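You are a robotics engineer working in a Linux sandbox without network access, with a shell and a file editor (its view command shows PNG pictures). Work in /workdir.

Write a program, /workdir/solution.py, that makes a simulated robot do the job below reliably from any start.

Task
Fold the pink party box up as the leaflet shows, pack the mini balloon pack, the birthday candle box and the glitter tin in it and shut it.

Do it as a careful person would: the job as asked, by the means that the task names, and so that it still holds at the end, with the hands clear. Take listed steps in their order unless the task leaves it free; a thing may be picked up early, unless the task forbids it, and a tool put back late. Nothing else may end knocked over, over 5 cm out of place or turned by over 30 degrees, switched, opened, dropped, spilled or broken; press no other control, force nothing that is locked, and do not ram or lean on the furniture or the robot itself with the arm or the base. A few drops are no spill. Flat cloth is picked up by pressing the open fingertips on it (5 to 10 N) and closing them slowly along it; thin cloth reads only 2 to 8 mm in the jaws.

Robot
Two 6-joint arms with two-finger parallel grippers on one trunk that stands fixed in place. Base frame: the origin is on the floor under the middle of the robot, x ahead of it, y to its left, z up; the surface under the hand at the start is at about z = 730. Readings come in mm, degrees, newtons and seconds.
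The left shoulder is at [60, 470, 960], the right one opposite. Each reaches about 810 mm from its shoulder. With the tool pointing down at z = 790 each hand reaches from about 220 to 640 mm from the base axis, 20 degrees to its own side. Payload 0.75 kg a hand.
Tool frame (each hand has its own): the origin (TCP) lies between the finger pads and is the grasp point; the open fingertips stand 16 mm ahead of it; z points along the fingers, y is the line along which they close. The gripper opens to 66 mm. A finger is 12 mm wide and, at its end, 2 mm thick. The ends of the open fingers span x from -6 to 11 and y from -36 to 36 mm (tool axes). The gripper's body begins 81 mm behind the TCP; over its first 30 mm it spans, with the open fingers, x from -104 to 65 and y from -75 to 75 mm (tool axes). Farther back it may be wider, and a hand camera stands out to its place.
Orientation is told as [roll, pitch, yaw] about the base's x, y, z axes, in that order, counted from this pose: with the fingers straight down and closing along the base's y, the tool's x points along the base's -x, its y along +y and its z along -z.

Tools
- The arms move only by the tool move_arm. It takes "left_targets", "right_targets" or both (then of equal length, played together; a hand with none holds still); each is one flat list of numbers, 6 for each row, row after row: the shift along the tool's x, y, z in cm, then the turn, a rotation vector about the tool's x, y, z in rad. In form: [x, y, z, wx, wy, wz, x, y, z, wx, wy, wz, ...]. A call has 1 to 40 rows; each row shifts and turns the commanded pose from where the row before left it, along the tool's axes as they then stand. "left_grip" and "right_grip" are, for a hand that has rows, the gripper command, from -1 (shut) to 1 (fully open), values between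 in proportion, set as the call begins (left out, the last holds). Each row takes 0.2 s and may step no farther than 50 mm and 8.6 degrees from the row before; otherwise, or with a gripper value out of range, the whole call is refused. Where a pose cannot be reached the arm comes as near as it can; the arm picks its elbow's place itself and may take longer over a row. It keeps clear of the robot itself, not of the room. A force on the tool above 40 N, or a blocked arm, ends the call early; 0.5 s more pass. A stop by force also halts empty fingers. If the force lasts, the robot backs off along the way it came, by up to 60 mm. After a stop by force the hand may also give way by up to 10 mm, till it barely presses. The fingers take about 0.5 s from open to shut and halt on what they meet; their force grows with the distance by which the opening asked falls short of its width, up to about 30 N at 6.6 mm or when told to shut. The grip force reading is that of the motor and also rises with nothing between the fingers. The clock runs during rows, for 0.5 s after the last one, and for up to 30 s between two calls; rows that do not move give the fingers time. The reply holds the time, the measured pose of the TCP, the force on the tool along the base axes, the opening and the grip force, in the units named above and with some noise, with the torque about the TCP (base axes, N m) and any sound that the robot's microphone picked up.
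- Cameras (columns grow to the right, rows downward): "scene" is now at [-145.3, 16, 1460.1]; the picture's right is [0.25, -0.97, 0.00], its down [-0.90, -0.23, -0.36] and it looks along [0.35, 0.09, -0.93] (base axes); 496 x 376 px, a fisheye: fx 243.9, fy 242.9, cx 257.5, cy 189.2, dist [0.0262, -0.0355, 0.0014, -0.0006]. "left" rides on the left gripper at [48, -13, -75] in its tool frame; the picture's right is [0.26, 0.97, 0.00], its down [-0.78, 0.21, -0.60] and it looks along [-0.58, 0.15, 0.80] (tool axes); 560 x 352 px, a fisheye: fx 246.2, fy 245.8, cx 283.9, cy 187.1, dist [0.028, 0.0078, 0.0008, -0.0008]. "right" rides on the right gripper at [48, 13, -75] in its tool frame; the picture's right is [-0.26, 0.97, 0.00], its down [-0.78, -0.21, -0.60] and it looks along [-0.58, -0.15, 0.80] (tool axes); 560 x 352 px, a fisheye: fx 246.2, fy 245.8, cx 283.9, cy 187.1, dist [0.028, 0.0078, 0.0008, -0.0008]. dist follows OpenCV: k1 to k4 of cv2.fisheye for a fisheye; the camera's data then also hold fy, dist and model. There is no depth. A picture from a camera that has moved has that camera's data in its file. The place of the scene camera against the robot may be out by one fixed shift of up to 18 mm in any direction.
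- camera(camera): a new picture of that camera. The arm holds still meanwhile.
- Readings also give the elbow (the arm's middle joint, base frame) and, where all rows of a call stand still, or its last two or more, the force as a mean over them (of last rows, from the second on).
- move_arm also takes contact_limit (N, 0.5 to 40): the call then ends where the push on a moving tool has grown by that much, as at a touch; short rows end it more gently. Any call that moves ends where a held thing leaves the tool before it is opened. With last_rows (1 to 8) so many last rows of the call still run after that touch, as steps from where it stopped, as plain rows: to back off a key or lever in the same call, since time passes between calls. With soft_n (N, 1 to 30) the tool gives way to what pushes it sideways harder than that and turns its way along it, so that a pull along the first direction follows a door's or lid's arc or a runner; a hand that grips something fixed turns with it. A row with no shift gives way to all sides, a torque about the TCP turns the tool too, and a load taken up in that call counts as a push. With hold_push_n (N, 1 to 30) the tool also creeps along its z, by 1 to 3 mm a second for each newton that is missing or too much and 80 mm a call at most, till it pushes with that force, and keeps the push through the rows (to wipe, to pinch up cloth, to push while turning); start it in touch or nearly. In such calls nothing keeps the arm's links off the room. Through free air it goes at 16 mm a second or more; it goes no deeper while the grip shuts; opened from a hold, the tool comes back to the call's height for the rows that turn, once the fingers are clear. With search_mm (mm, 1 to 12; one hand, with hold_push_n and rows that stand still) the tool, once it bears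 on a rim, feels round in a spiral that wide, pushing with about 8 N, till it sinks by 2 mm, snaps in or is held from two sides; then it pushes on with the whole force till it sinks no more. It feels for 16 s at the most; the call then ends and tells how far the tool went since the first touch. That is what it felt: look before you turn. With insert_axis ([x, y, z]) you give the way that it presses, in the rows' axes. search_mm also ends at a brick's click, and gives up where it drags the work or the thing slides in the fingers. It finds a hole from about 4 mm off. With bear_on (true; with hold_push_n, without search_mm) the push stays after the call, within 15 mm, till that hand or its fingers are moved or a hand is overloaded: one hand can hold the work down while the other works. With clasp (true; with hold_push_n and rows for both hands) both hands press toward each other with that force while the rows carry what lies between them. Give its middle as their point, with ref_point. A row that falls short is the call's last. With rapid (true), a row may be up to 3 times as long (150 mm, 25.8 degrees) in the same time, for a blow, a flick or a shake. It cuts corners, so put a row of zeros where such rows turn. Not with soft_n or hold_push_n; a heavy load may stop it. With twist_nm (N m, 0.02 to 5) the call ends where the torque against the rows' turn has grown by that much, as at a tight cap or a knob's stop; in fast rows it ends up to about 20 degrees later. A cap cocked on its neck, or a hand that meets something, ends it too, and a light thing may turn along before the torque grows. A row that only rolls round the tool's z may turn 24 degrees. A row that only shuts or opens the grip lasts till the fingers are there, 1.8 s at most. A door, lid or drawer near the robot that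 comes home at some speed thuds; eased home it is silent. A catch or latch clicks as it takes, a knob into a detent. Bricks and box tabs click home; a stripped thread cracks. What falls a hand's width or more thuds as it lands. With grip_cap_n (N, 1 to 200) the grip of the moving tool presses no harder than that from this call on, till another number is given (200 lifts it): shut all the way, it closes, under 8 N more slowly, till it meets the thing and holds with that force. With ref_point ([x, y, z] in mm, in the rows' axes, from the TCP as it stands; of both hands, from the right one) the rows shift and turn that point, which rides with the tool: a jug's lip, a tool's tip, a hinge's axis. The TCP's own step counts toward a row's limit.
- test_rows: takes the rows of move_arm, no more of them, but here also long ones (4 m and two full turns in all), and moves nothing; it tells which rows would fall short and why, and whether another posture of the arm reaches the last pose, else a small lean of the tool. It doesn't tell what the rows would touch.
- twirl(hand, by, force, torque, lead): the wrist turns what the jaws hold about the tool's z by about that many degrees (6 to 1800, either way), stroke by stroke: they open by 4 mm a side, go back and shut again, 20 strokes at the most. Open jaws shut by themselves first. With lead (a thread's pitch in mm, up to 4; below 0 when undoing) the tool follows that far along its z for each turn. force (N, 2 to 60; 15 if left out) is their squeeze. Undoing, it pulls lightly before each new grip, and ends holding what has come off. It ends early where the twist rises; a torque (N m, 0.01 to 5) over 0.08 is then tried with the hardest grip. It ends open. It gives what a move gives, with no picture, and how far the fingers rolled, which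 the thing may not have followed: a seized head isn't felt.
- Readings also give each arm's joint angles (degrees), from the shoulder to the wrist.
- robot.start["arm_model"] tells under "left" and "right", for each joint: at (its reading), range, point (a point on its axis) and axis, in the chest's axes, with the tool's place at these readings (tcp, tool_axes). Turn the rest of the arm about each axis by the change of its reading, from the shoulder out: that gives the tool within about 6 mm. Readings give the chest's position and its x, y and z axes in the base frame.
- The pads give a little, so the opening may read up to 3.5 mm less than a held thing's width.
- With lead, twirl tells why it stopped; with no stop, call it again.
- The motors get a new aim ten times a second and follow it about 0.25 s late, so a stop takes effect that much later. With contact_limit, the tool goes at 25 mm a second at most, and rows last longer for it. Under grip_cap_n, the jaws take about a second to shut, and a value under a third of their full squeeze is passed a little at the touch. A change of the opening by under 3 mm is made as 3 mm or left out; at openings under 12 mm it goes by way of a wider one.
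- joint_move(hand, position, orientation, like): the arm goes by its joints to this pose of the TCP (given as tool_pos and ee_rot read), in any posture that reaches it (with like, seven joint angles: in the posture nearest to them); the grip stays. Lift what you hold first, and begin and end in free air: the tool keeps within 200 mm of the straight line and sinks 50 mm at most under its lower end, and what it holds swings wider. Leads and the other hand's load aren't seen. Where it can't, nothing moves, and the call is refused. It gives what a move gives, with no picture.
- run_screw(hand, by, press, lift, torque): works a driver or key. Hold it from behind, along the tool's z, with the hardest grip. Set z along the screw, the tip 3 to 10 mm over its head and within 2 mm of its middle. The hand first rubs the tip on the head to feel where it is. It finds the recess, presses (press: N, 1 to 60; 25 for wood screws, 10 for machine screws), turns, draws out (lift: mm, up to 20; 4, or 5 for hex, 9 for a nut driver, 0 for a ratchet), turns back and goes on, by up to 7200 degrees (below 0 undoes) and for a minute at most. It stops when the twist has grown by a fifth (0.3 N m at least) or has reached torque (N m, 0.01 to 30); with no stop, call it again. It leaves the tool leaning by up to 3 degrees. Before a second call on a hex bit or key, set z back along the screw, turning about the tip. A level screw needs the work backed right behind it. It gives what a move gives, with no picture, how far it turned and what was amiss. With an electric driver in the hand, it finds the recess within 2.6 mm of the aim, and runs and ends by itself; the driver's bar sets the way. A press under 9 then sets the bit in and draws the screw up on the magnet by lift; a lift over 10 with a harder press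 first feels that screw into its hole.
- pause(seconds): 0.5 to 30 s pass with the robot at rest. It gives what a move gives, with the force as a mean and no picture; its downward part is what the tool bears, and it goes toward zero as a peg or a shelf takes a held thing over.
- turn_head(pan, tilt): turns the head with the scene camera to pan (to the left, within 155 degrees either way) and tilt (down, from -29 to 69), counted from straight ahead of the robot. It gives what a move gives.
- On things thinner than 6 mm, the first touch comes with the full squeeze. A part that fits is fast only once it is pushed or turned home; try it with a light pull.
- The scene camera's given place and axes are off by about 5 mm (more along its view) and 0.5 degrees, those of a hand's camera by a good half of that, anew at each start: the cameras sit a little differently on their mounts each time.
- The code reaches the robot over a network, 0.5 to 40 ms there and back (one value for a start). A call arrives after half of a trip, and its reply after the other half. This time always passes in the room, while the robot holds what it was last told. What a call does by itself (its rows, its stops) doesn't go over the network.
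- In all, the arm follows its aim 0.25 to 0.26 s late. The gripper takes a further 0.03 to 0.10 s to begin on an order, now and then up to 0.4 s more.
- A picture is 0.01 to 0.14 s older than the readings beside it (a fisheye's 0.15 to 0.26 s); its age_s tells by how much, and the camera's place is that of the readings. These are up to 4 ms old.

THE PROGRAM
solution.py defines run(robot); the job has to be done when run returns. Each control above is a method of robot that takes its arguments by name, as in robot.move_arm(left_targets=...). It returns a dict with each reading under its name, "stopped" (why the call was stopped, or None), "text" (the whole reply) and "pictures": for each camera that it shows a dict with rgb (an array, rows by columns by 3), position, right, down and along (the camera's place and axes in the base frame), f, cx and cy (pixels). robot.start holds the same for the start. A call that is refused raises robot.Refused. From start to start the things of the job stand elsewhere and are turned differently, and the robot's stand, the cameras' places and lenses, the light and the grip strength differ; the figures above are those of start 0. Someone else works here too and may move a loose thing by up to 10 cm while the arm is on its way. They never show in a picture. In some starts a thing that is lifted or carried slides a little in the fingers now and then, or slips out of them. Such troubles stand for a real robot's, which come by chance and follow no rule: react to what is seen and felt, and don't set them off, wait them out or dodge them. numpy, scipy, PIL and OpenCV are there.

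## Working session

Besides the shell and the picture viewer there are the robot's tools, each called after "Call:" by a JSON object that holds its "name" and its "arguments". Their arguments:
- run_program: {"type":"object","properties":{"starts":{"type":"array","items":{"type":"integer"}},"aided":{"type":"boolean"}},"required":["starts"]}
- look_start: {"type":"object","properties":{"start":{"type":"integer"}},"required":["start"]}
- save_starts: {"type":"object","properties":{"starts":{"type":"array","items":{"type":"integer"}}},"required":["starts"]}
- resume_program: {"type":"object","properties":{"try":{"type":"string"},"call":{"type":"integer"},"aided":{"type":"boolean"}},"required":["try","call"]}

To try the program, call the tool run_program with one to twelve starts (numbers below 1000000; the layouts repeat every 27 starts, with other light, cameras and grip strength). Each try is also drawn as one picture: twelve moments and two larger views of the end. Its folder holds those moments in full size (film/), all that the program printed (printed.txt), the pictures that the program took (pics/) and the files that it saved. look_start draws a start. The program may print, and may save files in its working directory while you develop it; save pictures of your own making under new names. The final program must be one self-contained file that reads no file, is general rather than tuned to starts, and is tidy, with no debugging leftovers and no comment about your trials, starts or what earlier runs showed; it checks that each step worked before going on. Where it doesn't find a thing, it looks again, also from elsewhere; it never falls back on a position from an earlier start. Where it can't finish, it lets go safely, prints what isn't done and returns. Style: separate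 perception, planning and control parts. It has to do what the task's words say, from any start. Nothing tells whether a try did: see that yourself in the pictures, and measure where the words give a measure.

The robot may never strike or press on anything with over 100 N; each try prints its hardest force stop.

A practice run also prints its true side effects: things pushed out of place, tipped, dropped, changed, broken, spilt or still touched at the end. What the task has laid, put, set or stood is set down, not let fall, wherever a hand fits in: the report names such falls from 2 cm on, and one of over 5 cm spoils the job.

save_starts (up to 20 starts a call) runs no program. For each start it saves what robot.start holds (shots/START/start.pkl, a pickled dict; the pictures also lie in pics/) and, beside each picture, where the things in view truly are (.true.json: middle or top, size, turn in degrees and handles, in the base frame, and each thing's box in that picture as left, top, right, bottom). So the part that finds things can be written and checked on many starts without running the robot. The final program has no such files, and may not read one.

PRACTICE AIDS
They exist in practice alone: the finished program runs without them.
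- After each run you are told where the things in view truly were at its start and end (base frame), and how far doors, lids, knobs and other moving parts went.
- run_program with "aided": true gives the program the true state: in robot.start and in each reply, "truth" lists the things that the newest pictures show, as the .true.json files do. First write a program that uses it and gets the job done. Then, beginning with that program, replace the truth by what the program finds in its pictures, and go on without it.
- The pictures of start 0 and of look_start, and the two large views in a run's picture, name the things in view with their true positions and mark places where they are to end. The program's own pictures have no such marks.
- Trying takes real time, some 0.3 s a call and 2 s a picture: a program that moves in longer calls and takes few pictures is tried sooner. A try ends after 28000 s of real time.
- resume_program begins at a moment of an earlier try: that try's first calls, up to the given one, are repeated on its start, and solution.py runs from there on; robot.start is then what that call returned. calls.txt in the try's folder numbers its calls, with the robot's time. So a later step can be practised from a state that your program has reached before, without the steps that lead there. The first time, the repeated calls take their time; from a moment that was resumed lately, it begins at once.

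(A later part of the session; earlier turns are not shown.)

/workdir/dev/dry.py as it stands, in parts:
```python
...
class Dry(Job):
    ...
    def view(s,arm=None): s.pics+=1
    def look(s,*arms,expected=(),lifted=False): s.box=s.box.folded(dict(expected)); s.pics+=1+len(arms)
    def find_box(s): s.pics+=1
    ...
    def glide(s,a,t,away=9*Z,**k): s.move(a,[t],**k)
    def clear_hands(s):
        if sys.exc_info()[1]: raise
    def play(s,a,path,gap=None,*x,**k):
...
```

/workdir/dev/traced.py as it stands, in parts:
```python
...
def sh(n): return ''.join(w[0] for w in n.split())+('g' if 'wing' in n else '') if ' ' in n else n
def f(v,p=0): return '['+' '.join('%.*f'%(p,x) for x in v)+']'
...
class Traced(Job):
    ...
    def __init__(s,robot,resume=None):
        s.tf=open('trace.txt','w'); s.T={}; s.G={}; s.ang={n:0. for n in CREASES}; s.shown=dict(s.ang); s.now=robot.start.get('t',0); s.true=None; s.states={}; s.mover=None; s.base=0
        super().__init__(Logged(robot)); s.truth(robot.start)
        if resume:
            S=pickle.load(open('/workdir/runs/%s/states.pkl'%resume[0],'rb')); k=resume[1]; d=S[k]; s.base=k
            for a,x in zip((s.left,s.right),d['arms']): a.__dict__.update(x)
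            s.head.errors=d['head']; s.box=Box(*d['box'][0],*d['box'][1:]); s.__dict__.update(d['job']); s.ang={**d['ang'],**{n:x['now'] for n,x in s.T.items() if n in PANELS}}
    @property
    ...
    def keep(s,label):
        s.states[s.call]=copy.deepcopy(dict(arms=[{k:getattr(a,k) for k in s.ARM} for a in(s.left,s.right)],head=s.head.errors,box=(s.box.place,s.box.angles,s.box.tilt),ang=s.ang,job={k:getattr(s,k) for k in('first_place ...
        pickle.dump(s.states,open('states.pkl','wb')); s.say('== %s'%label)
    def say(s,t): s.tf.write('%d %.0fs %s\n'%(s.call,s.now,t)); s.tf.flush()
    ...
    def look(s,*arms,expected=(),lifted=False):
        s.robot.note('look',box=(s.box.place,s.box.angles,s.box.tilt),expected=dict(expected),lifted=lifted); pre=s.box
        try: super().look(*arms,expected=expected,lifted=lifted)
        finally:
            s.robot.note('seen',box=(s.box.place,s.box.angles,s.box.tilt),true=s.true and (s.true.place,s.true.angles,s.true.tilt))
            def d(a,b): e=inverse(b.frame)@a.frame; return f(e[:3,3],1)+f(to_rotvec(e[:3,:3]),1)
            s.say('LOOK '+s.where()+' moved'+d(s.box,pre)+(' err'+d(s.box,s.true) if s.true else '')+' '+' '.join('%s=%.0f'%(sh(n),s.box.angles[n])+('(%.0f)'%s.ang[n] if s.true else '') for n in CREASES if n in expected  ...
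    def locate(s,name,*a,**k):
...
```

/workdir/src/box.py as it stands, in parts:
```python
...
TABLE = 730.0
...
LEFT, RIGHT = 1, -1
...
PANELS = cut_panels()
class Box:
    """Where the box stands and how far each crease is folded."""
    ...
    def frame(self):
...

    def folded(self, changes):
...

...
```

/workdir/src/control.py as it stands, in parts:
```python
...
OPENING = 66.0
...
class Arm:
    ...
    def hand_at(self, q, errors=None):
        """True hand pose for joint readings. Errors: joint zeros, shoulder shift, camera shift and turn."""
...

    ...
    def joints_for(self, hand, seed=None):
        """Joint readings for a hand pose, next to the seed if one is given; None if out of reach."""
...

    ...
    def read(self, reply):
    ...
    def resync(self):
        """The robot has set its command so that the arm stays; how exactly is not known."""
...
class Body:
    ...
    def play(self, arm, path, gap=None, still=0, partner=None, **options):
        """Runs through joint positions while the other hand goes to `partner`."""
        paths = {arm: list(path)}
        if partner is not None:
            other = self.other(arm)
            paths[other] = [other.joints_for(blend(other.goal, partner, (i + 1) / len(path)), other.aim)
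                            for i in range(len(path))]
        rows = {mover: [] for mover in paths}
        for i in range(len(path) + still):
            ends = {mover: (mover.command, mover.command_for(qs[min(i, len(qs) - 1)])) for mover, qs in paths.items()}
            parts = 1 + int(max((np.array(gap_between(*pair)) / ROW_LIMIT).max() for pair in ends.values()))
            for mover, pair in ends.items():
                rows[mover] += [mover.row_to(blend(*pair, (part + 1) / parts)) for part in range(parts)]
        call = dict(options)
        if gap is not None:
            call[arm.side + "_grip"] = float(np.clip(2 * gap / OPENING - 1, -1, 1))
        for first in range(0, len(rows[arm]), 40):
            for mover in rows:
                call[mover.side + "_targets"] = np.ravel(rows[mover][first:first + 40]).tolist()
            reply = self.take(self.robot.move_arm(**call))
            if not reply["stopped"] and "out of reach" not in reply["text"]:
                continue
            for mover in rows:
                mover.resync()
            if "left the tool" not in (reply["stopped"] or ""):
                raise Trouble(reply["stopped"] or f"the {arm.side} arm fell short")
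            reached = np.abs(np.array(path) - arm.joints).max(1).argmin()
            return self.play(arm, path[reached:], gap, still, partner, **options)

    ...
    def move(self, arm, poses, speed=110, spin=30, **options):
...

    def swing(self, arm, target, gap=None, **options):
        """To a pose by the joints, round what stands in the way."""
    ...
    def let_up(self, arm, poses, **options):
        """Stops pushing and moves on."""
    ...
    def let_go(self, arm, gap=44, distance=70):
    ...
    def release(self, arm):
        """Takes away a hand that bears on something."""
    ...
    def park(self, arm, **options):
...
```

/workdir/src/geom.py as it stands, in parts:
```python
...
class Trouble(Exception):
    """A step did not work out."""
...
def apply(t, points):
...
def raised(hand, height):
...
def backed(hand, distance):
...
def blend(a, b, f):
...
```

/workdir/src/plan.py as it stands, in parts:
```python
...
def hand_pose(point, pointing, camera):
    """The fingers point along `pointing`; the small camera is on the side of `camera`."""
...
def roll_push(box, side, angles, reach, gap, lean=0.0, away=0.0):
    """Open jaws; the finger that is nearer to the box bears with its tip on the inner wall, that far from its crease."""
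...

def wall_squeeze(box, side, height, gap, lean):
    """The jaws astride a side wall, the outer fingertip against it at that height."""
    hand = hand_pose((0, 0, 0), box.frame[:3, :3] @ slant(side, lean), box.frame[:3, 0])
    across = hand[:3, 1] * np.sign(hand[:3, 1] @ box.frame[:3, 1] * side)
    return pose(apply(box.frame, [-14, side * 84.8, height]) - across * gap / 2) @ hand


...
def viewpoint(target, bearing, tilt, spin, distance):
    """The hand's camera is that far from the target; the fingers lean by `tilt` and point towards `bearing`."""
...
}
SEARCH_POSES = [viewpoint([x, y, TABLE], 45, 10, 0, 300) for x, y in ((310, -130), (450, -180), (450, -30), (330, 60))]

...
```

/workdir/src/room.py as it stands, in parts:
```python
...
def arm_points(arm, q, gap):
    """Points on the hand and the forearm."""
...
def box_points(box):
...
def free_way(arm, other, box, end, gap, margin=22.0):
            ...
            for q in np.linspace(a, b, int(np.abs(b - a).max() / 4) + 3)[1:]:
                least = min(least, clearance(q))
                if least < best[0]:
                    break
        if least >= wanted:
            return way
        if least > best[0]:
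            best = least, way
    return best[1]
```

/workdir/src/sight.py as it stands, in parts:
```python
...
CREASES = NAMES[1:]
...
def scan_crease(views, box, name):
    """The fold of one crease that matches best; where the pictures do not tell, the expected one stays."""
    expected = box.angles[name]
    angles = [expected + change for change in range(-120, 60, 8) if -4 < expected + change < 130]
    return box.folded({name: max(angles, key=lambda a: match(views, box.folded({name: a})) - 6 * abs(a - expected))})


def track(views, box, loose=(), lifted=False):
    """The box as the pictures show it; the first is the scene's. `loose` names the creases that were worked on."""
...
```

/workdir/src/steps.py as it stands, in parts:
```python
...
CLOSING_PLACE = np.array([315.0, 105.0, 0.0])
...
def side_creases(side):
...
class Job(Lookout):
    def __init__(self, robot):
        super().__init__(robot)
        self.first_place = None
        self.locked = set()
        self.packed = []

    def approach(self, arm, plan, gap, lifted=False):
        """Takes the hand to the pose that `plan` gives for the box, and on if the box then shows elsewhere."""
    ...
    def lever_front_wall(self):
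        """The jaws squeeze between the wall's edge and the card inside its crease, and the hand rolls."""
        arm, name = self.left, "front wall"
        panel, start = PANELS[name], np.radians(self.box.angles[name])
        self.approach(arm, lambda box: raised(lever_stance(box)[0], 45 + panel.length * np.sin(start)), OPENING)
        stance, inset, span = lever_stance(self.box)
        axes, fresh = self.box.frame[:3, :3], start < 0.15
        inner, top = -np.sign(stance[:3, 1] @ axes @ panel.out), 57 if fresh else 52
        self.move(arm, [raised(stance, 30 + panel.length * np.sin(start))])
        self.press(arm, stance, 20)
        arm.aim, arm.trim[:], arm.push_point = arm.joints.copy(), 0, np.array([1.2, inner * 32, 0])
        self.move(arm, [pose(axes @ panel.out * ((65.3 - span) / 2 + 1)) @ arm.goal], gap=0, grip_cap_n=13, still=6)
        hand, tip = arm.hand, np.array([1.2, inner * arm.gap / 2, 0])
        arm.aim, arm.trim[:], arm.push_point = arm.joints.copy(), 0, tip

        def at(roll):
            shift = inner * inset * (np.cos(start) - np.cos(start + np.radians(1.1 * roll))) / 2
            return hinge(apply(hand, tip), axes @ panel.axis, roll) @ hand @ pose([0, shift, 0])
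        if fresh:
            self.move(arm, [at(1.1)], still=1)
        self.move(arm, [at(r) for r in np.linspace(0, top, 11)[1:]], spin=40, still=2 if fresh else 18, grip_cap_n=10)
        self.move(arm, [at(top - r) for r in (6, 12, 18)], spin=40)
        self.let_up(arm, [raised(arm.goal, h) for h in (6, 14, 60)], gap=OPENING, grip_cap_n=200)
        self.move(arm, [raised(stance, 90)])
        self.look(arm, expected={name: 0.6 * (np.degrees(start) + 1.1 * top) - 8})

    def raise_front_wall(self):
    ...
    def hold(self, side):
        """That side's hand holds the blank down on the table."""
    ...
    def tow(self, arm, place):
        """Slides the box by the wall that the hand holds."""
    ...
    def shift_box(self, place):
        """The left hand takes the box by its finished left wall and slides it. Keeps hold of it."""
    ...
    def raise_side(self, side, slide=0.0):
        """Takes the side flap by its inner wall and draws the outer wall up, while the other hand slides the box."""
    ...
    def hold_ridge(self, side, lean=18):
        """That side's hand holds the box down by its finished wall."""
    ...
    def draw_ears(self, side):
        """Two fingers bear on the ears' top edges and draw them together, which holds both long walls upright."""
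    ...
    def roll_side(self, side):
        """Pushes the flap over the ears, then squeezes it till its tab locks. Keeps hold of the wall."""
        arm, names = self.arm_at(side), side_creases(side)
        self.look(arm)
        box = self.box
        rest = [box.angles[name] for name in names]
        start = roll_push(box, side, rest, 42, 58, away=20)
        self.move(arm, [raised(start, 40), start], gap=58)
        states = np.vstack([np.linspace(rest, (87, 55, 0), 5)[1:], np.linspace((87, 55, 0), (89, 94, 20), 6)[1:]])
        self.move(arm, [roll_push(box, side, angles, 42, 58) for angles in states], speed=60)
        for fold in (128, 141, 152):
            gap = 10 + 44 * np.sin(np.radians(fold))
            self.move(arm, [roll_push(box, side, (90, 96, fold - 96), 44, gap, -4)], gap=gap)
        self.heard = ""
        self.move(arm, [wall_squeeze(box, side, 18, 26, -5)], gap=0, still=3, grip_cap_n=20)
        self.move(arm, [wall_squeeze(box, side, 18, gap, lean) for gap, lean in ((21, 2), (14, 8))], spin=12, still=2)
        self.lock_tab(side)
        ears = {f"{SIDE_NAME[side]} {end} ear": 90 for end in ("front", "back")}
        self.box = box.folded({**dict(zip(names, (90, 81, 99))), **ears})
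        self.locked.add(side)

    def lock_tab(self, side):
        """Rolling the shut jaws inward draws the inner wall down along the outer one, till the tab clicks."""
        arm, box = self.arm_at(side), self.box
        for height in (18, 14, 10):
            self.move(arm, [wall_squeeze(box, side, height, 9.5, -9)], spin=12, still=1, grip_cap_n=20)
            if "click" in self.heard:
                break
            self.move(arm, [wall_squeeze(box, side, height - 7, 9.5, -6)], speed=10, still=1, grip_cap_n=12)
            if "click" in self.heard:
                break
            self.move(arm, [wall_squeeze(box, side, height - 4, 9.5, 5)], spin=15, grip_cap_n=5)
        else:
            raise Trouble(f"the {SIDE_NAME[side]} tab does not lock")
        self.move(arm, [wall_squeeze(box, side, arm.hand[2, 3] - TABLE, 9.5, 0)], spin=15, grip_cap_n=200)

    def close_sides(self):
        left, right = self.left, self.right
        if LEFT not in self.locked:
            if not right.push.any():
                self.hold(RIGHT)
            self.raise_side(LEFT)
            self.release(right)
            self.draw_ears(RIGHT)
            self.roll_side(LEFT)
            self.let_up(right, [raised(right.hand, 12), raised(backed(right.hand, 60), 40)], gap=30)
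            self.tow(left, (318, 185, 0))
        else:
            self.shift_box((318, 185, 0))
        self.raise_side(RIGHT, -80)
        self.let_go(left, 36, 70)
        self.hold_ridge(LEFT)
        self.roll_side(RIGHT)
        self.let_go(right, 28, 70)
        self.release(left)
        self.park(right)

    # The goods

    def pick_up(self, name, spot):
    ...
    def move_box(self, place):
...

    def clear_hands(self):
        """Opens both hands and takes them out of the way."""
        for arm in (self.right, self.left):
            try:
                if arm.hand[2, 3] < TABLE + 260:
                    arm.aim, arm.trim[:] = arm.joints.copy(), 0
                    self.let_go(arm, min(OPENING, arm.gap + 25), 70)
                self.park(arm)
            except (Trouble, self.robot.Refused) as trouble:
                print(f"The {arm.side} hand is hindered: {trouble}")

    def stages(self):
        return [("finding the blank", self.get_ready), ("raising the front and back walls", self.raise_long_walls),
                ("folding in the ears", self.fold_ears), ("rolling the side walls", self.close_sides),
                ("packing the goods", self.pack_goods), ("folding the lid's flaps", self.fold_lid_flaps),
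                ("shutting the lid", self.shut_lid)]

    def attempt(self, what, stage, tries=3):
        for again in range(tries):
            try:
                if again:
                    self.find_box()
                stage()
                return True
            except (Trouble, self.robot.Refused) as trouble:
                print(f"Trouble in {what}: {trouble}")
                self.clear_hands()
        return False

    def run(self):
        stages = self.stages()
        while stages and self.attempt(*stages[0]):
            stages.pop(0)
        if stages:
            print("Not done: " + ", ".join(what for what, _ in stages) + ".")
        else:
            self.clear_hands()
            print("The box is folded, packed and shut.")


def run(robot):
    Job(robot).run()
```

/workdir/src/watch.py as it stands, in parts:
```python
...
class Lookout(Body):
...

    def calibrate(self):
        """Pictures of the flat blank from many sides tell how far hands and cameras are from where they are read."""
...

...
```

View /workdir/v/a.png

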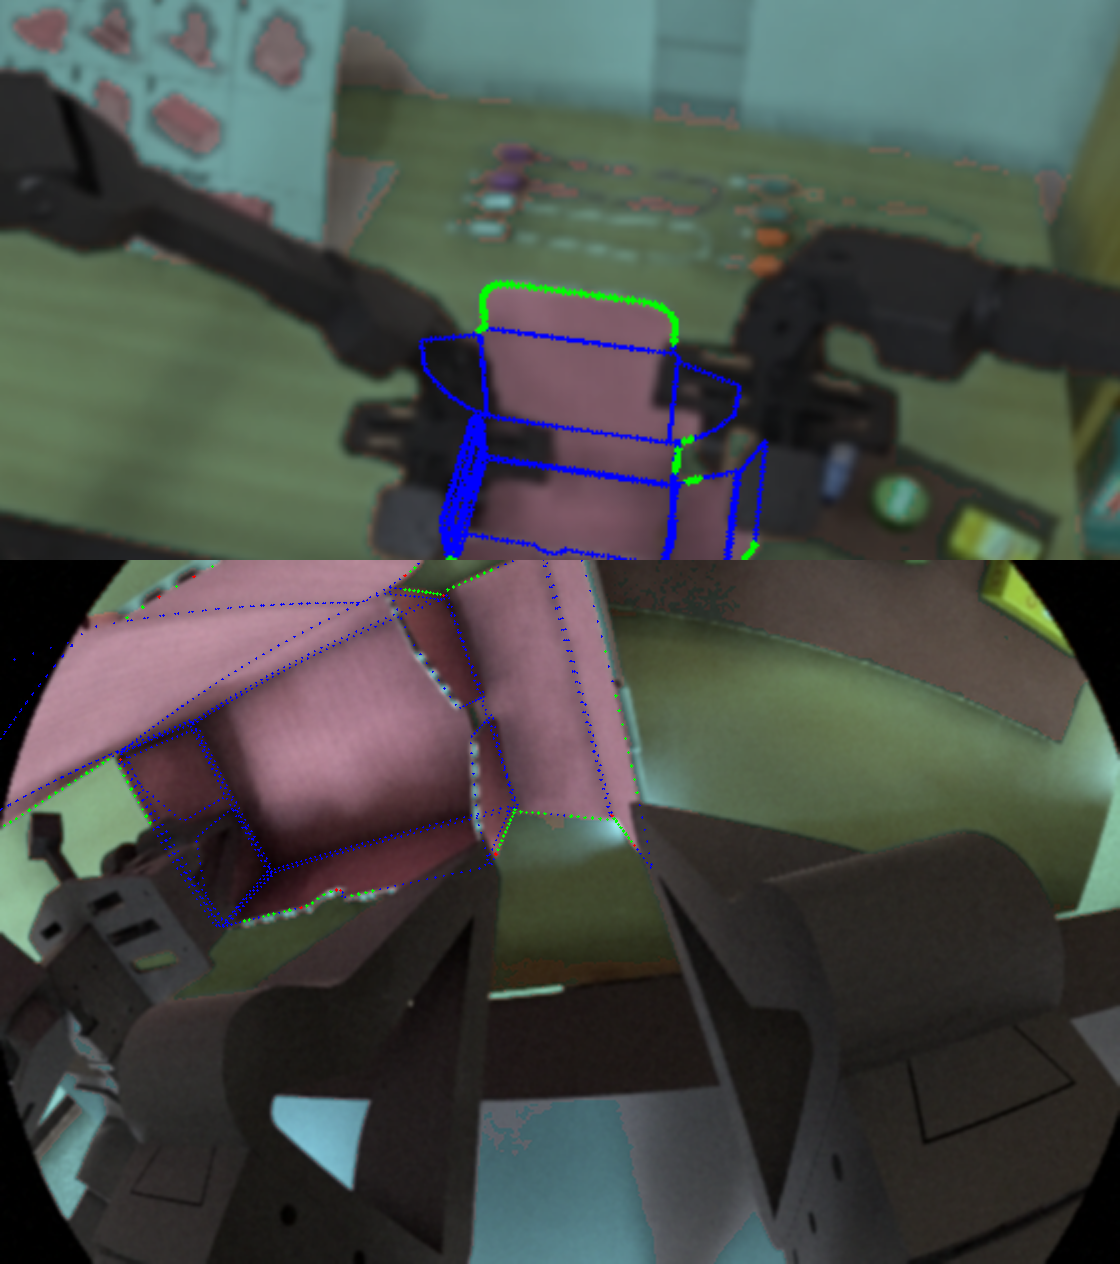

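```bash
cd /workdir && python3 - <<'E'
def sub(path,*pairs):
    s=open(path).read()
    for a,b in pairs:
        assert s.count(a)==1,(s.count(a),a)
        s=s.replace(a,b)
    open(path,'w').write(s)
open('dev/edit.py','w').write('''def sub(path,*pairs):
    path='/workdir/'+path; s=open(path).read()
    for a,b in pairs:
        assert s.count(a)==1,(s.count(a),a)
        s=s.replace(a,b)
    open(path,'w').write(s)
def between(path,a,b,new):
    path='/workdir/'+path; s=open(path).read(); i=s.index(a); j=s.index(b,i) if b else len(s)
    open(path,'w').write(s[:i]+new+s[j:])
''')
sub('src/control.py',('''        paths = {arm: list(path)}
        if partner is not None:
            other = self.other(arm)
''','''        paths, other = {arm: list(path)}, self.other(arm)
        if partner is not None:
'''),('''            for mover in rows:
                mover.resync()
            if "left the tool" not in (reply["stopped"] or ""):
                raise Trouble(reply["stopped"] or f"the {arm.side} arm fell short")
''','''            kept = other.aim, other.push
            arm.resync()
            other.resync()
            if "left the tool" not in (reply["stopped"] or ""):
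                raise Trouble((reply["stopped"] or f"the {arm.side} arm fell short").split(";")[0])
            if partner is None and kept[1].any():
                other.push = kept[1]
                self.play(other, [kept[0]])
'''))
sub('src/steps.py',('''        self.let_up(arm, [raised(arm.goal, h) for h in (6, 14, 60)], gap=OPENING, grip_cap_n=200)
        self.move(arm, [raised(stance, 90)])
        self.look(arm, expected={name: 0.6 * (np.degrees(start) + 1.1 * top) - 8})
''','''        if arm.gap > 35:
            rest = 0.6 * (np.degrees(start) + 1.1 * top) - 8
            self.let_up(arm, [raised(arm.goal, h) for h in (6, 14, 60)], gap=arm.gap + 12, grip_cap_n=200)
        else:
            rest = 74
            self.let_up(arm, [raised(arm.hand, 6)])
            self.let_go(arm, arm.gap + 14, 80)
        self.move(arm, [raised(stance, 100)], gap=OPENING)
        self.look(arm, expected={name: rest})
'''),('''        start = roll_push(box, side, rest, 42, 58, away=20)
        self.move(arm, [raised(start, 40), start], gap=58)
''','''        start = roll_push(box, side, rest, 42, OPENING, away=20)
        self.move(arm, [raised(start, 40), start], gap=OPENING)
'''),('''        self.move(arm, [roll_push(box, side, angles, 42, 58) for angles in states], speed=60)
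''','''        self.move(arm, [roll_push(box, side, angles, 42, OPENING) for angles in states], speed=60)
        if (arm.hand - arm.goal)[2, 3] > 9:
            raise Trouble(f"the {names[2]} does not give way")
'''),('''        self.move(arm, [wall_squeeze(box, side, 18, gap, lean) for gap, lean in ((21, 2), (14, 8))], spin=12, still=2)
''','''        if arm.gap > 11:
            self.move(arm, [wall_squeeze(box, side, 18, gap, lean) for gap, lean in ((21, 2), (14, 8))], spin=12, still=2)
'''),('(18, 14, 10):','(18, 14, 11, 10, 10, 10):'))
sub('src/room.py',('''    return best[1]''','''    if best[0] < min(wanted, -5):
        raise Trouble(f"the {arm.side} arm has no free way")
    return best[1]


def ways_out(arm, other, box):
    """How near the other arm a hand comes as it backs out of the box, and the pose at which it is out."""
    things, neighbour = cKDTree(box_points(box)), cKDTree(arm_points(other, other.joints, other.gap))
    hand, q, nearest = arm.hand, arm.joints, np.inf
    for distance in range(0, 120, 10):
        q = arm.joints_for(backed(arm.hand, distance), q)
        if q is None:
            break
        hand, points = arm.hand_at(q), arm_points(arm, q, arm.gap)
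        nearest = min(nearest, neighbour.query(points)[0].min())
        if things.query(points)[0].min() > 25 and hand[2, 3] > TABLE + 50:
            break
    return nearest, hand'''.replace('ways_out','way_out')))
import sys; sys.path.insert(0,'dev'); from edit import between
between('src/steps.py','    def clear_hands(self):','def run(robot)','''    def clear_hands(self):
        """Opens both hands and takes them out of the way, first the one that has more room."""
        arms = sorted((self.left, self.right), key=lambda arm: -way_out(arm, self.other(arm), self.box)[0])
        for action in (self.back_out, self.park):
            for arm in arms:
                try:
                    action(arm)
                except (Trouble, self.robot.Refused) as trouble:
                    print(f"The {arm.side} hand is hindered: {trouble}")

    def back_out(self, arm):
        out = way_out(arm, self.other(arm), self.box)[1]
        arm.aim, arm.trim[:] = arm.joints.copy(), 0
        self.let_up(arm, [blend(arm.hand, out, 0.06)])
        self.move(arm, [arm.goal, arm.goal, out], gap=arm.gap + 16, grip_cap_n=200)

    def stages(self):
        """What each stage is called, what does it and which creases it works on."""
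        ears = [name for name in PANELS if "ear" in name]
        return [("finding the blank", self.get_ready, []),
                ("raising the front and back walls", self.raise_long_walls, ["back wall", "front wall", "left wall top"]),
                ("folding in the ears", self.fold_ears, ears),
                ("rolling the left wall", self.close_left_side, side_creases(LEFT)),
                ("rolling the right wall", self.close_right_side, side_creases(RIGHT)),
                ("packing the goods", self.pack_goods, []),
                ("folding the lid's flaps", self.fold_lid_flaps, ["tuck flap", "left lid wing", "right lid wing"]),
                ("shutting the lid", self.shut_lid, ["lid", "tuck flap"])]

    def attempt(self, what, stage, creases, tries=3):
        for again in range(tries):
            try:
                if again:
                    self.survey(creases)
                stage()
                return True
            except (Trouble, self.robot.Refused) as trouble:
                print(f"Trouble in {what}: {trouble}")
                self.clear_hands()
        return False

    def run(self):
        stages = self.stages()
        while stages and self.attempt(*stages[0]):
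            stages.pop(0)
        if stages:
            print("Not done: " + ", ".join(stage[0] for stage in stages) + ".")
        else:
            self.clear_hands()
            print("The box is folded, packed and shut.")


''')
between('src/steps.py','    def close_sides(self):','    # The goods','''    def close_left_side(self):
        """Ends with the left hand holding the finished wall."""
        right = self.right
        if self.box.angles["left outer wall"] < 20:
            if not right.push.any():
                self.hold(RIGHT)
            self.raise_side(LEFT)
            self.release(right)
        else:
            self.approach(self.left, lambda box: flap_watch(box, LEFT), OPENING)
        self.draw_ears(RIGHT)
        self.roll_side(LEFT)
        self.let_up(right, [raised(right.hand, 12), raised(backed(right.hand, 60), 40)], gap=30)

    def close_right_side(self):
        left, right = self.left, self.right
        if self.box.angles["right outer wall"] < 20:
            if left.gap > 12:
                self.shift_box(self.box.place)
            self.tow(left, (318, 185, 0))
            self.raise_side(RIGHT, -80)
            self.let_go(left, 36, 70)
        else:
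            self.move_box(CLOSING_PLACE)
            self.approach(right, lambda box: flap_watch(box, RIGHT), OPENING)
        self.hold_ridge(LEFT)
        self.roll_side(RIGHT)
        self.let_go(right, 28, 70)
        self.release(left)
        self.park(right)

''')
sub('src/steps.py',('''        self.locked = set()
''',''),('''        self.locked.add(side)
''',''))
sub('src/plan.py',('''def wall_squeeze(''','''def flap_watch(box, side):
    """The hand stands over a side flap that is to be rolled."""
    return box.frame @ hand_pose([-14, side * 150, 130], -Z, X)


def wall_squeeze('''),('''SEARCH_POSES =''','''SURVEY_STANCE = {"left": (-50, 25, 50, 330), "right": (60, 25, -60, 330)}
SEARCH_POSES ='''))
sub('src/watch.py',('''    def calibrate(self):''','''    def survey(self, creases):
        """Finds the box anew and looks from three sides how far these creases are folded."""
        views = [self.find_box()]
        if creases:
            for arm in (self.left, self.right):
                self.swing(arm, viewpoint(apply(self.box.frame, 30 * Z), *SURVEY_STANCE[arm.side]), gap=OPENING)
                views.append(self.view(arm))
                self.park(arm)
        for _ in range(2):
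            self.box = track(views, self.box, creases)

    def calibrate(self):'''))
sub('src/sight.py',('range(-120, 60, 8)','range(-120, 121, 8)'))
sub('dev/traced.py',("('first_place','locked','packed')","('first_place','packed')"),("('(%.0f)'%s.ang[n] if s.true else '') for n in CREASES if n in expected or (s.true and abs","('(%.0f)'%s.ang[n] if n in s.T else '') for n in CREASES if n in expected or (n in s.T and abs"),('close_sides','close_left_side close_right_side'),
("    def clear_hands(s):","""    def survey(s,creases):
        super().survey(creases); s.say('SURVEY %s true%s '%(f(s.box.place),s.true and f(s.true.place))+' '.join('%s=%.0f(%.0f)'%(sh(n),s.box.angles[n],s.ang[n]) for n in creases))
    def clear_hands(s):"""),("s.__dict__.update(d['job'])","s.__dict__.update({k:v for k,v in d['job'].items()})"))
E
python3 dev/dry.py 9 19; python3 - <<'E'
import sys; sys.path[:0]=['/workdir/dev','/workdir/src']
from dry import *
g=Dry(9)
for p in((260,200,0),(460,280,0),(350,158,0),(315,105,0),(335,106,43)):
    b=Box(*p,{'front wall':85,'back wall':85})
    for a in(g.left,g.right):
        H=viewpoint(apply(b.frame,30*Z),*SURVEY_STANCE[a.side]); q=a.joints_for(H); print(p,a.side,H[:3,3],q, q is not None and cKDTree(box_points(b)).query(arm_points(a,q,66))[0].min().round())
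E
```

```text
9 [358. 220.  -2.] lever_front_wall/plat 9
19 [303. 259.   9.] hold/blank 8 fold_ear/blank 8 fold_ears/blank 8 raise_side/goods 6 raise_side/blank 6 close_left_side/blank 8 draw_ears/blank 8 roll_side/blank 8 lock_tab/blank 8 close_right_side/goods 2 close_right_side/blank 8 hold_ridge/blank 8 move_box/blank 11 pack_goods/blank 11 pick_up/blank 11 pack/blank 11
(260, 200, 0) left [171.4 242.8 969.3] [ 70.7 -35.5 139.9 -10.8  52.6 125.4] 140.0
(260, 200, 0) right [190.4 150.6 974.9] [ 80.9  42.9  41.2  -9.1  72.5 141.8] 120.0
(460, 280, 0) left [371.4 322.8 969.3] [ 16.5 -14.4 124.1  17.6  50.5  57.6] 140.0
(460, 280, 0) right [390.4 230.6 974.9] None False
(350, 158, 0) left [261.4 200.8 969.3] [ 53.8 -18.5 127.7  -2.2  45.8 104.9] 140.0
(350, 158, 0) right [280.4 108.6 974.9] [ 70.5  36.9  52.   -4.8  66.5 131.4] 120.0
(315, 105, 0) left [226.4 147.8 969.3] [ 66.4 -12.9 122.6  -9.4  46.6 121.4] 140.0
(315, 105, 0) right [245.4  55.6 974.9] [ 72.4  22.5  76.1  -6.1  57.1 134.6] 120.0
(335, 106, 43) left [246.4 148.8 969.3] [ 62.6 -11.5 121.2  -7.3  46.  116.4] 109.0
(335, 106, 43) right [265.4  56.6 974.9] [ 70.1  24.   73.7  -5.   57.8 131.8] 133.0
```

```bash
cd /workdir && python3 - <<'E'
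import sys; sys.path.insert(0,'dev'); from edit import *
sub('src/watch.py',('''            for arm in (self.left, self.right):
                self.swing(arm, viewpoint(apply(self.box.frame, 30 * Z), *SURVEY_STANCE[arm.side]), gap=OPENING)
''','''            target = np.clip(self.box.frame[:3, 3], (330, 80, TABLE + 30), (400, 190, TABLE + 30))
            for arm in (self.left, self.right):
                self.swing(arm, viewpoint(target, *SURVEY_STANCE[arm.side]), gap=OPENING)
'''))
E
cat > dev/sum.sh <<'E'
#!/bin/bash
# sum.sh RUN : the notable lines of all traces of a run
for d in /workdir/runs/$1*; do echo "-- $(basename $d) $(tail -1 $d/trace.txt | cut -c1-30)"; grep -E "STOP|HEARD|CLEAR s|CLEAR t|OUT|SURVEY" $d/trace.txt | sed 's/STOP stopped in row/STOP/' | cut -c1-${2:-170}; done
E
chmod +x dev/sum.sh
```

```text
(no output)
```

Call:
{"name": "run_program", "arguments": {"starts": [27,28,29], "aided": true}}

```text
start 27: the program ran to its end; ended at 651 s after 380 calls; force stops 0; side effects: none; picture: runs/074_start27/film.png
truly, at the start (base frame, mm): pink party box middle [308.0, 209.0, 731.0], turned -98.0 degrees; mini balloon pack middle [395.0, -74.0, 747.0], turned -16.0 degrees; pink party box inside top [312.0, 209.0, 733.0], turned -98.0 degrees; birthday candle box middle [337.0, -234.0, 747.0], turned -23.0 degrees; glitter tin middle [366.0, -154.0, 747.0], turned -20.0 degrees; goods board middle [366.0, -154.0, 734.0], turned -20.0 degrees; pink party box right outer wall middle [293.0, 99.0, 731.0], turned to -0.0 degrees (shut 90.0, open 0.0); pink party box right back ear middle [371.0, 97.0, 731.0], turned to 0.0 degrees (shut 90.0, open 0.0); pink party box back wall middle [387.0, 198.0, 731.0], turned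 to -0.0 degrees (shut 90.0, open 0.0); pink party box right wall top middle [289.0, 69.0, 731.0], turned to -0.0 degrees (shut 90.0, open 0.0); pink party box right front ear middle [217.0, 118.0, 731.0], turned to -0.0 degrees (shut 90.0, open 0.0); pink party box front wall middle [230.0, 220.0, 731.0], turned to 0.0 degrees (shut 90.0, open 0.0); pink party box right inner wall middle [285.0, 39.0, 731.0], turned to -0.0 degrees (shut 90.0, open 0.0); pink party box right lid wing middle [451.0, 97.0, 731.0], turned to 0.0 degrees (shut 90.0, open 0.0); pink party box lid middle [463.0, 188.0, 731.0], turned to -0.0 degrees (shut 90.0, open 0.0); pink party box left outer wall middle [323.0, 319.0, 731.0], turned to -0.0 degrees (shut 90.0, open 0.0)
truly, at the end (base frame, mm): pink party box middle [334.0, 108.0, 731.0], turned -47.0 degrees; mini balloon pack middle [395.0, -74.0, 747.0], turned -16.0 degrees; pink party box inside top [336.0, 111.0, 733.0], turned -47.0 degrees; birthday candle box middle [337.0, -234.0, 747.0], turned -23.0 degrees; glitter tin middle [366.0, -154.0, 747.0], turned -20.0 degrees; pink party box left lid wing middle [310.0, 211.0, 837.0], turned to -0.2 degrees (shut 90.0, open 0.0); goods board middle [366.0, -154.0, 734.0], turned -20.0 degrees; pink party box tuck flap middle [373.0, 145.0, 910.0], turned to 0.2 degrees (shut 90.0, open 0.0); pink party box right lid wing middle [435.0, 77.0, 837.0], turned to 0.3 degrees (shut 90.0, open 0.0); pink party box right wall top middle [388.0, 49.0, 788.0], turned to 73.0 degrees (shut 90.0, open 0.0); pink party box right front ear middle [367.0, 29.0, 758.0], turned to 89.5 degrees (shut 90.0, open 0.0); pink party box lid middle [372.0, 144.0, 836.0], turned to -0.5 degrees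 (shut 90.0, open 0.0); pink party box right outer wall middle [391.0, 47.0, 759.0], turned to 89.7 degrees (shut 90.0, open 0.0); pink party box right inner wall middle [386.0, 52.0, 762.0], turned to 105.9 degrees (shut 90.0, open 0.0); pink party box left wall top middle [279.0, 166.0, 787.0], turned to 75.3 degrees (shut 90.0, open 0.0); pink party box front wall middle [296.0, 72.0, 759.0], turned to 89.3 degrees (shut 90.0, open 0.0)
truly, parts that move: pink party box right outer wall turns from 90 (shut) to 0 (open) degrees: -0 at the start, -6.5 to 90.5 on the way, 89.7 at the end; pink party box right back ear turns from 90 (shut) to 0 (open) degrees: 0 at the start, -1.4 to 140.4 on the way, 89.5 at the end; pink party box back wall turns from 90 (shut) to 0 (open) degrees: -0 at the start, -0.2 to 136 on the way, 89.3 at the end; pink party box right wall top turns from 90 (shut) to 0 (open) degrees: -0 at the start, -1.5 to 99.4 on the way, 73 at the end; pink party box right front ear turns from 90 (shut) to 0 (open) degrees: -0 at the start, -5.8 to 136.5 on the way, 89.5 at the end; pink party box front wall turns from 90 (shut) to 0 (open) degrees: 0 at the start, 0 to 138.9 on the way, 89.3 at the end; pink party box right inner wall turns from 90 (shut) to 0 (open) degrees: -0 at the start, -3.8 to 110.4 on the way, 105.9 at the end; pink party box right lid wing turns from 90 (shut) to 0 (open) degrees: 0 at the start, 0 to 0.3 on the way, 0.3 at the end
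Trouble in packing the goods: the balloon pack does not stay in its place
Trouble in packing the goods: the balloon pack does not stay in its place
Trouble in packing the goods: the balloon pack does not stay in its place
Not done: packing the goods, folding the lid's flaps, shutting the lid.

start 28: the program ran to its end; ended at 667 s after 407 calls; force stops 1, the hardest at 40 N; side effects: none; picture: runs/074_start28/film.png
truly, at the start (base frame, mm): pink party box middle [309.0, 226.0, 731.0], turned -98.0 degrees; mini balloon pack middle [439.0, -95.0, 747.0], turned -37.0 degrees; pink party box inside top [313.0, 226.0, 733.0], turned -98.0 degrees; birthday candle box middle [329.0, -225.0, 747.0], turned -44.0 degrees; glitter tin middle [384.0, -160.0, 747.0], turned -41.0 degrees; goods board middle [384.0, -160.0, 734.0], turned -41.0 degrees; pink party box right inner wall middle [286.0, 56.0, 731.0], turned to -0.0 degrees (shut 90.0, open 0.0); pink party box right wall top middle [290.0, 86.0, 731.0], turned to -0.0 degrees (shut 90.0, open 0.0); pink party box back wall middle [388.0, 215.0, 731.0], turned to -0.0 degrees (shut 90.0, open 0.0); pink party box right back ear middle [372.0, 114.0, 731.0], turned to 0.0 degrees (shut 90.0, open 0.0); pink party box right outer wall middle [294.0, 116.0, 731.0], turned to -0.0 degrees (shut 90.0, open 0.0); pink party box left back ear middle [400.0, 317.0, 731.0], turned to 0.0 degrees (shut 90.0, open 0.0); pink party box lid middle [464.0, 205.0, 731.0], turned to -0.0 degrees (shut 90.0, open 0.0); pink party box left outer wall middle [325.0, 336.0, 731.0], turned to -0.0 degrees (shut 90.0, open 0.0); pink party box front wall middle [232.0, 237.0, 731.0], turned to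 0.0 degrees (shut 90.0, open 0.0); pink party box right lid wing middle [452.0, 114.0, 731.0], turned to 0.0 degrees (shut 90.0, open 0.0)
truly, at the end (base frame, mm): pink party box middle [317.0, 185.0, 731.0], turned -90.0 degrees; mini balloon pack middle [439.0, -95.0, 747.0], turned -37.0 degrees; pink party box inside top [321.0, 185.0, 733.0], turned -90.0 degrees; birthday candle box middle [329.0, -225.0, 747.0], turned -44.0 degrees; glitter tin middle [384.0, -160.0, 747.0], turned -41.0 degrees; pink party box left lid wing middle [372.0, 276.0, 837.0], turned to 0.1 degrees (shut 90.0, open 0.0); pink party box tuck flap middle [374.0, 184.0, 910.0], turned to -0.1 degrees (shut 90.0, open 0.0); pink party box left wall top middle [317.0, 265.0, 787.0], turned to 86.6 degrees (shut 90.0, open 0.0); goods board middle [384.0, -160.0, 734.0], turned -41.0 degrees; pink party box lid middle [371.0, 184.0, 836.0], turned to -0.3 degrees (shut 90.0, open 0.0); pink party box left outer wall middle [317.0, 268.0, 759.0], turned to 89.5 degrees (shut 90.0, open 0.0); pink party box left inner wall middle [317.0, 261.0, 760.0], turned to 92.6 degrees (shut 90.0, open 0.0); pink party box left back ear middle [347.0, 265.0, 758.0], turned to 89.4 degrees (shut 90.0, open 0.0); pink party box left front ear middle [288.0, 265.0, 758.0], turned to 89.4 degrees (shut 90.0, open 0.0); pink party box right lid wing middle [371.0, 93.0, 837.0], turned to 0.1 degrees (shut 90.0, open 0.0); pink party box right wall top middle [316.0, 50.0, 735.0], turned to 154.3 degrees (shut 90.0, open 0.0)
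truly, parts that move: pink party box right inner wall turns from 90 (shut) to 0 (open) degrees: -0 at the start, -3.4 to 24.8 on the way, 24.2 at the end; pink party box right wall top turns from 90 (shut) to 0 (open) degrees: -0 at the start, -1.9 to 157.7 on the way, 154.3 at the end; pink party box back wall turns from 90 (shut) to 0 (open) degrees: -0 at the start, -0.2 to 136.2 on the way, 88.5 at the end; pink party box right back ear turns from 90 (shut) to 0 (open) degrees: 0 at the start, -1.4 to 139.8 on the way, 112.3 at the end; pink party box right outer wall turns from 90 (shut) to 0 (open) degrees: -0 at the start, -6.5 to 67.3 on the way, 2.4 at the end; pink party box left back ear turns from 90 (shut) to 0 (open) degrees: 0 at the start, -1.9 to 141.8 on the way, 89.4 at the end; pink party box lid turns from 90 (shut) to 0 (open) degrees: -0 at the start, -0.7 to 0.6 on the way, -0.3 at the end; pink party box left outer wall turns from 90 (shut) to 0 (open) degrees: -0 at the start, -0.2 to 90.6 on the way, 89.5 at the end
Trouble in raising the front and back walls: stopped in row 5 (left hand): the force on the tool passed its limit at 40 N (the readings are from after the stop)
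Trouble in rolling the right wall: the right tab does not lock
Trouble in rolling the right wall: the right hand does not hold the card
Trouble in rolling the right wall: the right hand does not hold the card
Not done: rolling the right wall, packing the goods, folding the lid's flaps, shutting the lid.

start 29: the program ran to its end; ended at 796 s after 487 calls; force stops 0; side effects: none; picture: runs/074_start29/film.png
truly, at the start (base frame, mm): pink party box middle [350.0, 254.0, 731.0], turned -94.0 degrees; mini balloon pack middle [300.0, -98.0, 747.0], turned 54.0 degrees; pink party box inside top [354.0, 253.0, 733.0], turned -94.0 degrees; birthday candle box middle [430.0, -207.0, 747.0], turned 47.0 degrees; glitter tin middle [365.0, -152.0, 747.0], turned 50.0 degrees; goods board middle [365.0, -152.0, 734.0], turned 50.0 degrees; pink party box right outer wall middle [343.0, 143.0, 731.0], turned to -0.0 degrees (shut 90.0, open 0.0); pink party box right wall top middle [341.0, 112.0, 731.0], turned to -0.0 degrees (shut 90.0, open 0.0); pink party box right front ear middle [266.0, 156.0, 731.0], turned to -0.0 degrees (shut 90.0, open 0.0); pink party box right inner wall middle [339.0, 82.0, 731.0], turned to -0.0 degrees (shut 90.0, open 0.0); pink party box right back ear middle [421.0, 147.0, 731.0], turned to 0.0 degrees (shut 90.0, open 0.0); pink party box front wall middle [271.0, 258.0, 731.0], turned to 0.0 degrees (shut 90.0, open 0.0); pink party box back wall middle [429.0, 249.0, 731.0], turned to -0.0 degrees (shut 90.0, open 0.0); link plug middle [618.0, -14.0, 738.0], turned 166.0 degrees; link lead middle [640.0, -147.0, 733.0]; pink party box right lid wing middle [501.0, 152.0, 731.0], turned to 0.0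 degrees (shut 90.0, open 0.0)
truly, at the end (base frame, mm): pink party box inside top [317.0, 107.0, 733.0], turned -89.0 degrees; goods board middle [365.0, -152.0, 734.0], turned 50.0 degrees; pink party box right wall top middle [314.0, 26.0, 787.0], turned to 80.2 degrees (shut 90.0, open 0.0); pink party box right outer wall middle [314.0, 23.0, 759.0], turned to 89.6 degrees (shut 90.0, open 0.0); pink party box right inner wall middle [314.0, 30.0, 761.0], turned to 98.9 degrees (shut 90.0, open 0.0); pink party box right lid wing middle [315.0, 37.0, 765.0], turned to 97.0 degrees (shut 90.0, open 0.0); pink party box right front ear middle [285.0, 26.0, 758.0], turned to 89.4 degrees (shut 90.0, open 0.0); pink party box left wall top middle [311.0, 187.0, 787.0], turned to 79.1 degrees (shut 90.0, open 0.0); pink party box left outer wall middle [311.0, 190.0, 759.0], turned to 89.6 degrees (shut 90.0, open 0.0); pink party box left inner wall middle [312.0, 183.0, 761.0], turned to 100.0 degrees (shut 90.0, open 0.0); pink party box left front ear middle [282.0, 186.0, 758.0], turned to 89.4 degrees (shut 90.0, open 0.0); pink party box lid middle [313.0, 107.0, 784.0], turned to 91.3 degrees (shut 90.0, open 0.0); pink party box back wall middle [364.0, 107.0, 759.0], turned to 91.3 degrees (shut 90.0, open 0.0); pink party box tuck flap middle [264.0, 106.0, 758.0], turned to 88.3 degrees (shut 90.0, open 0.0); pink party box front wall middle [261.0, 106.0, 759.0], turned to 89.2 degrees (shut 90.0, open 0.0); box leaflet middle [600.0, 625.0, 863.0], turned -97.0 degrees
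truly, parts that move: pink party box right outer wall turns from 90 (shut) to 0 (open) degrees: -0 at the start, -5.7 to 90.5 on the way, 89.6 at the end; pink party box right wall top turns from 90 (shut) to 0 (open) degrees: -0 at the start, -3.2 to 99.3 on the way, 80.2 at the end; pink party box right front ear turns from 90 (shut) to 0 (open) degrees: -0 at the start, -7.3 to 134.8 on the way, 89.4 at the end; pink party box right inner wall turns from 90 (shut) to 0 (open) degrees: -0 at the start, -3.3 to 107.7 on the way, 98.9 at the end; pink party box right back ear turns from 90 (shut) to 0 (open) degrees: 0 at the start, -1.4 to 139.6 on the way, 89.5 at the end; pink party box front wall turns from 90 (shut) to 0 (open) degrees: 0 at the start, 0 to 138.6 on the way, 89.2 at the end; pink party box back wall turns from 90 (shut) to 0 (open) degrees: -0 at the start, -0.1 to 136.2 on the way, 91.3 at the end; pink party box right lid wing turns from 90 (shut) to 0 (open) degrees: 0 at the start, -0.3 to 162.6 on the way, 97 at the end
The box is folded, packed and shut.
```

```bash
cd /workdir; dev/sum.sh 074
```

```text
-- 074_start27 380 651s park<clear_hands:515 
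260 431s lock_tab:328<roll_side l [-7 79 20] e[3 2 4] g10.1 F[-8 10 7] low=90 lwt=80 liw=100 HEARD click
295 482s lock_tab:328<roll_side r [-11 -83 22] e[1 0 5] g10.1 F[-7 -19 6] rwt=84 riw=97 HEARD click
324 547s CLEAR the balloon pack does not stay in its place
332 558s SURVEY [336 106 43] true[334 108 43] 
349 595s CLEAR the balloon pack does not stay in its place
357 605s SURVEY [336 106 43] true[334 108 43] 
374 642s CLEAR the balloon pack does not stay in its place
-- 074_start28 407 667s park<clear_hands:515 
66 101s drag_blank:62<raise_long_walls l [38 -3 3] e[-10 -7 1] g65.9 F[9 -4 -1]  box[351 219 -2 -0] STOP 5 (left hand): the force on the tool passed its limit at 40 N (th
66 101s CLEAR stopped in row 5 (left hand): the force on the tool passed its limit at 40 N (the readings are from after the stop)
84 125s SURVEY [350 216 -3] true[350 219 -2] bw=-0(0) fw=2(0) lwt=3(-0)
289 459s lock_tab:328<roll_side l [-11 78 18] e[3 1 1] g10.1 F[-7 10 8] lwt=82 liw=98 HEARD click
341 534s CLEAR the right tab does not lock
357 565s SURVEY [320 113 -0] true[321 116 0] row=10(9) rwt=89(155) riw=85(22)
371 591s CLEAR the right hand does not hold the card
387 624s SURVEY [317 187 0] true[317 190 1] row=4(3) rwt=96(154) riw=78(24)
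401 649s CLEAR the right hand does not hold the card
-- 074_start29 487 796s park<clear_hands:515 
262 428s lock_tab:328<roll_side l [-7 81 18] e[1 2 2] g9.9 F[-6 9 7] lwt=83 liw=98 HEARD click
297 480s lock_tab:328<roll_side r [-6 -80 25] e[2 0 7] g10.1 F[-8 -21 8] rwt=91 riw=89 HEARD click
421 679s crimp_flap:449<fold_wing r [54 -48 101] e[4 -3 0] g11.6 F[-6 -11 4] rlwg=162 STOP 3 (right hand): the held thing left the tool; the commanded pose 
```

```bash
cd /workdir; awk '($1>=305&&$1<=324)' runs/074_start27/trace.txt | cut -c1-150 | grep -E "LOCATE|swing"; echo; awk '($1>=290&&$1<=330)' runs/074_start28/trace.txt | sed 's/<close_right_side//' | cut -c1-150
```

```text
309 511s LOCATE balloon pack [402.7 -75.6 730.0 72.7] true[395 -74 739 74]
310 515s swing<pick_up:378<pack r [-76 -181 74] e[-1 2 -1] g66.1 F[-0 0 3] 
312 516s LOCATE balloon pack [396.0 -76.2 730.0 73.9] true[395 -74 739 74]
313 523s swing<pick_up:378<pack r [-80 -177 75] e[-1 -0 0] g66.1 F[-20 -3 1] 
315 524s LOCATE balloon pack [397.6 -75.7 730.0 74.0] true[395 -74 739 74]
316 531s swing<pick_up:378<pack r [-80 -177 75] e[-1 2 -1] g66.1 F[12 0 -5] 
318 532s LOCATE balloon pack [396.5 -76.1 730.0 73.9] true[395 -74 739 74]
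319 538s swing<pick_up:378<pack r [-80 -177 75] e[-1 -0 -0] g66.1 F[-20 -2 2] 
321 540s LOCATE balloon pack [397.5 -75.6 730.0 74.0] true[395 -74 739 74]
322 546s swing<pick_up:378<pack r [-81 -178 74] e[-1 1 -1] g66.1 F[11 1 -4] 
324 547s LOCATE balloon pack [396.4 -76.3 730.0 73.7] true[395 -74 739 74]

290 461s lock_tab:337<roll_side l [-10 77 18] e[3 1 -1] g8.3 F[7 -6 -2] 
291 462s close_left_side:351 r [-2 -117 119] e[-2 1 -1] g30.2 F[6 9 -6] rfe=73
291 462s == close_right_side
292 464s tow:243 l [-10 78 18] e[2 -2 -1] g8.3 F[5 -6 -2] rbe=74 box[316 185 0 1]
292 464s == raise_side[-1, -80]
293 467s swing<approach:29<raise_side r [-14 -202 72] e[-0 -0 -2] g40.3 F[6 8 -5] 
296 468s LOOK approach:30<raise_side moved[-1.9 -1.1 0.0][-0.0 -0.0 0.4] err[0.4 -2.1 -0.6][0.6 -0.0 -0.2] 
297 470s raise_side:264 r [-14 -159 33] e[0 1 0] g40.3 F[-4 -9 4] 
298 472s pinch:36<raise_side r [-14 -159 33] e[-0 1 1] g1.8 F[-5 -8 3] row=2 rwt=54
299 474s raise_side:269 r [-15 -106 85] e[3 -3 -2] g1.8 F[-6 -16 1] rfe=85 rbe=86 row=64 rwt=35 riw=-3 box[319 111 1 3]
300 479s raise_side:271 row=67 rwt=32
301 480s raise_side:272 r [-15 -129 74] e[1 -1 -3] g1.8 F[7 11 -3] rfe=83 row=44 rwt=40 riw=-0 box[317 107 1 2]
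302 482s let_go<raise_side:273 r [-16 -130 128] e[0 -1 -1] g29.9 F[-1 2 -5] 
304 483s raise_side:275  box[317 107 1 -1]
305 483s LOOK raise_side:275 moved[-0.1 0.9 -0.0][-0.0 -0.0 0.1] err[-0.3 -1.9 0.8][-1.0 0.2 -0.8] row=36
306 485s let_go:360 l [-12 82 86] e[-2 1 -2] g36.4 F[-1 1 -5] 
307 489s swing<approach:29<hold_ridge l [-8 96 106] e[0 1 -2] g50.4 F[6 -6 -4] 
310 490s LOOK approach:30<hold_ridge moved[-0.5 -1.1 0.0][0.0 -0.0 -0.3] err[-1.4 -3.2 2.2][-1.3 0.5 -1.1] rfe=86(81)
311 491s press<hold_ridge:282 l [-10 77 68] e[0 1 -2] g50.4 F[-1 -1 3] 
312 492s press<hold_ridge:282 l [-9 78 60] e[1 -1 0] g50.4 F[1 -3 5] 
313 493s press<hold_ridge:282 l [-9 79 59] e[-0 1 -1] g50.4 F[-1 0 14] 
314 494s press<hold_ridge:282 l [-9 79 59] e[-0 1 -0] g50.4 F[-3 2 18] 
314 494s == roll_side[-1]
316 495s roll_side:304 
317 495s LOOK roll_side:304 moved[0.7 1.7 -0.0][0.0 -0.0 0.1] err[-0.2 -1.2 1.3][-1.1 0.4 -1.1] 
318 497s roll_side:308 r [-17 -195 78] e[1 1 -1] g65.9 F[0 1 3] 
319 501s roll_side:310 r [-12 -74 45] e[3 -1 3] g65.9 F[-0 -2 6] rbe=82 row=23 rwt=116 riw=8
320 502s roll_side:315 r [-10 -75 45] e[7 -8 13] g47.5 F[-11 -27 18] rfe=125 rbe=124 row=32 rwt=122 riw=0 box[319 110 1 -0]
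321 503s roll_side:315 r [-10 -78 46] e[9 -6 21] g40.3 F[1 0 20] lwt=85 liw=95 rfe=133 rbe=132
322 504s roll_side:315 r [-10 -80 47] e[11 -3 27] g32.4 F[1 0 20] rfe=141 rbe=140 row=35 rwt=125 riw=-3 box[322 114 2 -0]
323 505s roll_side:317 r [-13 -80 21] e[9 -0 4] g0.0 F[-4 -11 6] rfe=127 rbe=104 row=3 rwt=156 riw=8
324 506s lock_tab:328<roll_side r [-15 -88 22] e[6 -0 4] g0.0 F[-5 -15 5] rbe=96
325 508s lock_tab:331<roll_side r [-16 -87 18] e[5 0 7] g0.0 F[8 16 -0] rbe=107
326 509s lock_tab:334<roll_side r [-17 -88 17] e[5 -0 3] g0.0 F[7 13 -3] rfe=114
327 511s lock_tab:328<roll_side r [-17 -88 17] e[5 -1 4] g0.0 F[-6 -17 7] rfe=134 rbe=111
328 513s lock_tab:331<roll_side r [-17 -87 14] e[5 1 8] g0.0 F[7 15 1] rbe=120 row=9 riw=13
329 514s lock_tab:334<roll_side r [-17 -88 14] e[4 0 3] g0.0 F[7 12 -3] rfe=120
330 516s lock_tab:328<roll_side r [-17 -88 14] e[4 -0 4] g0.0 F[-7 -17 7] rfe=140
```

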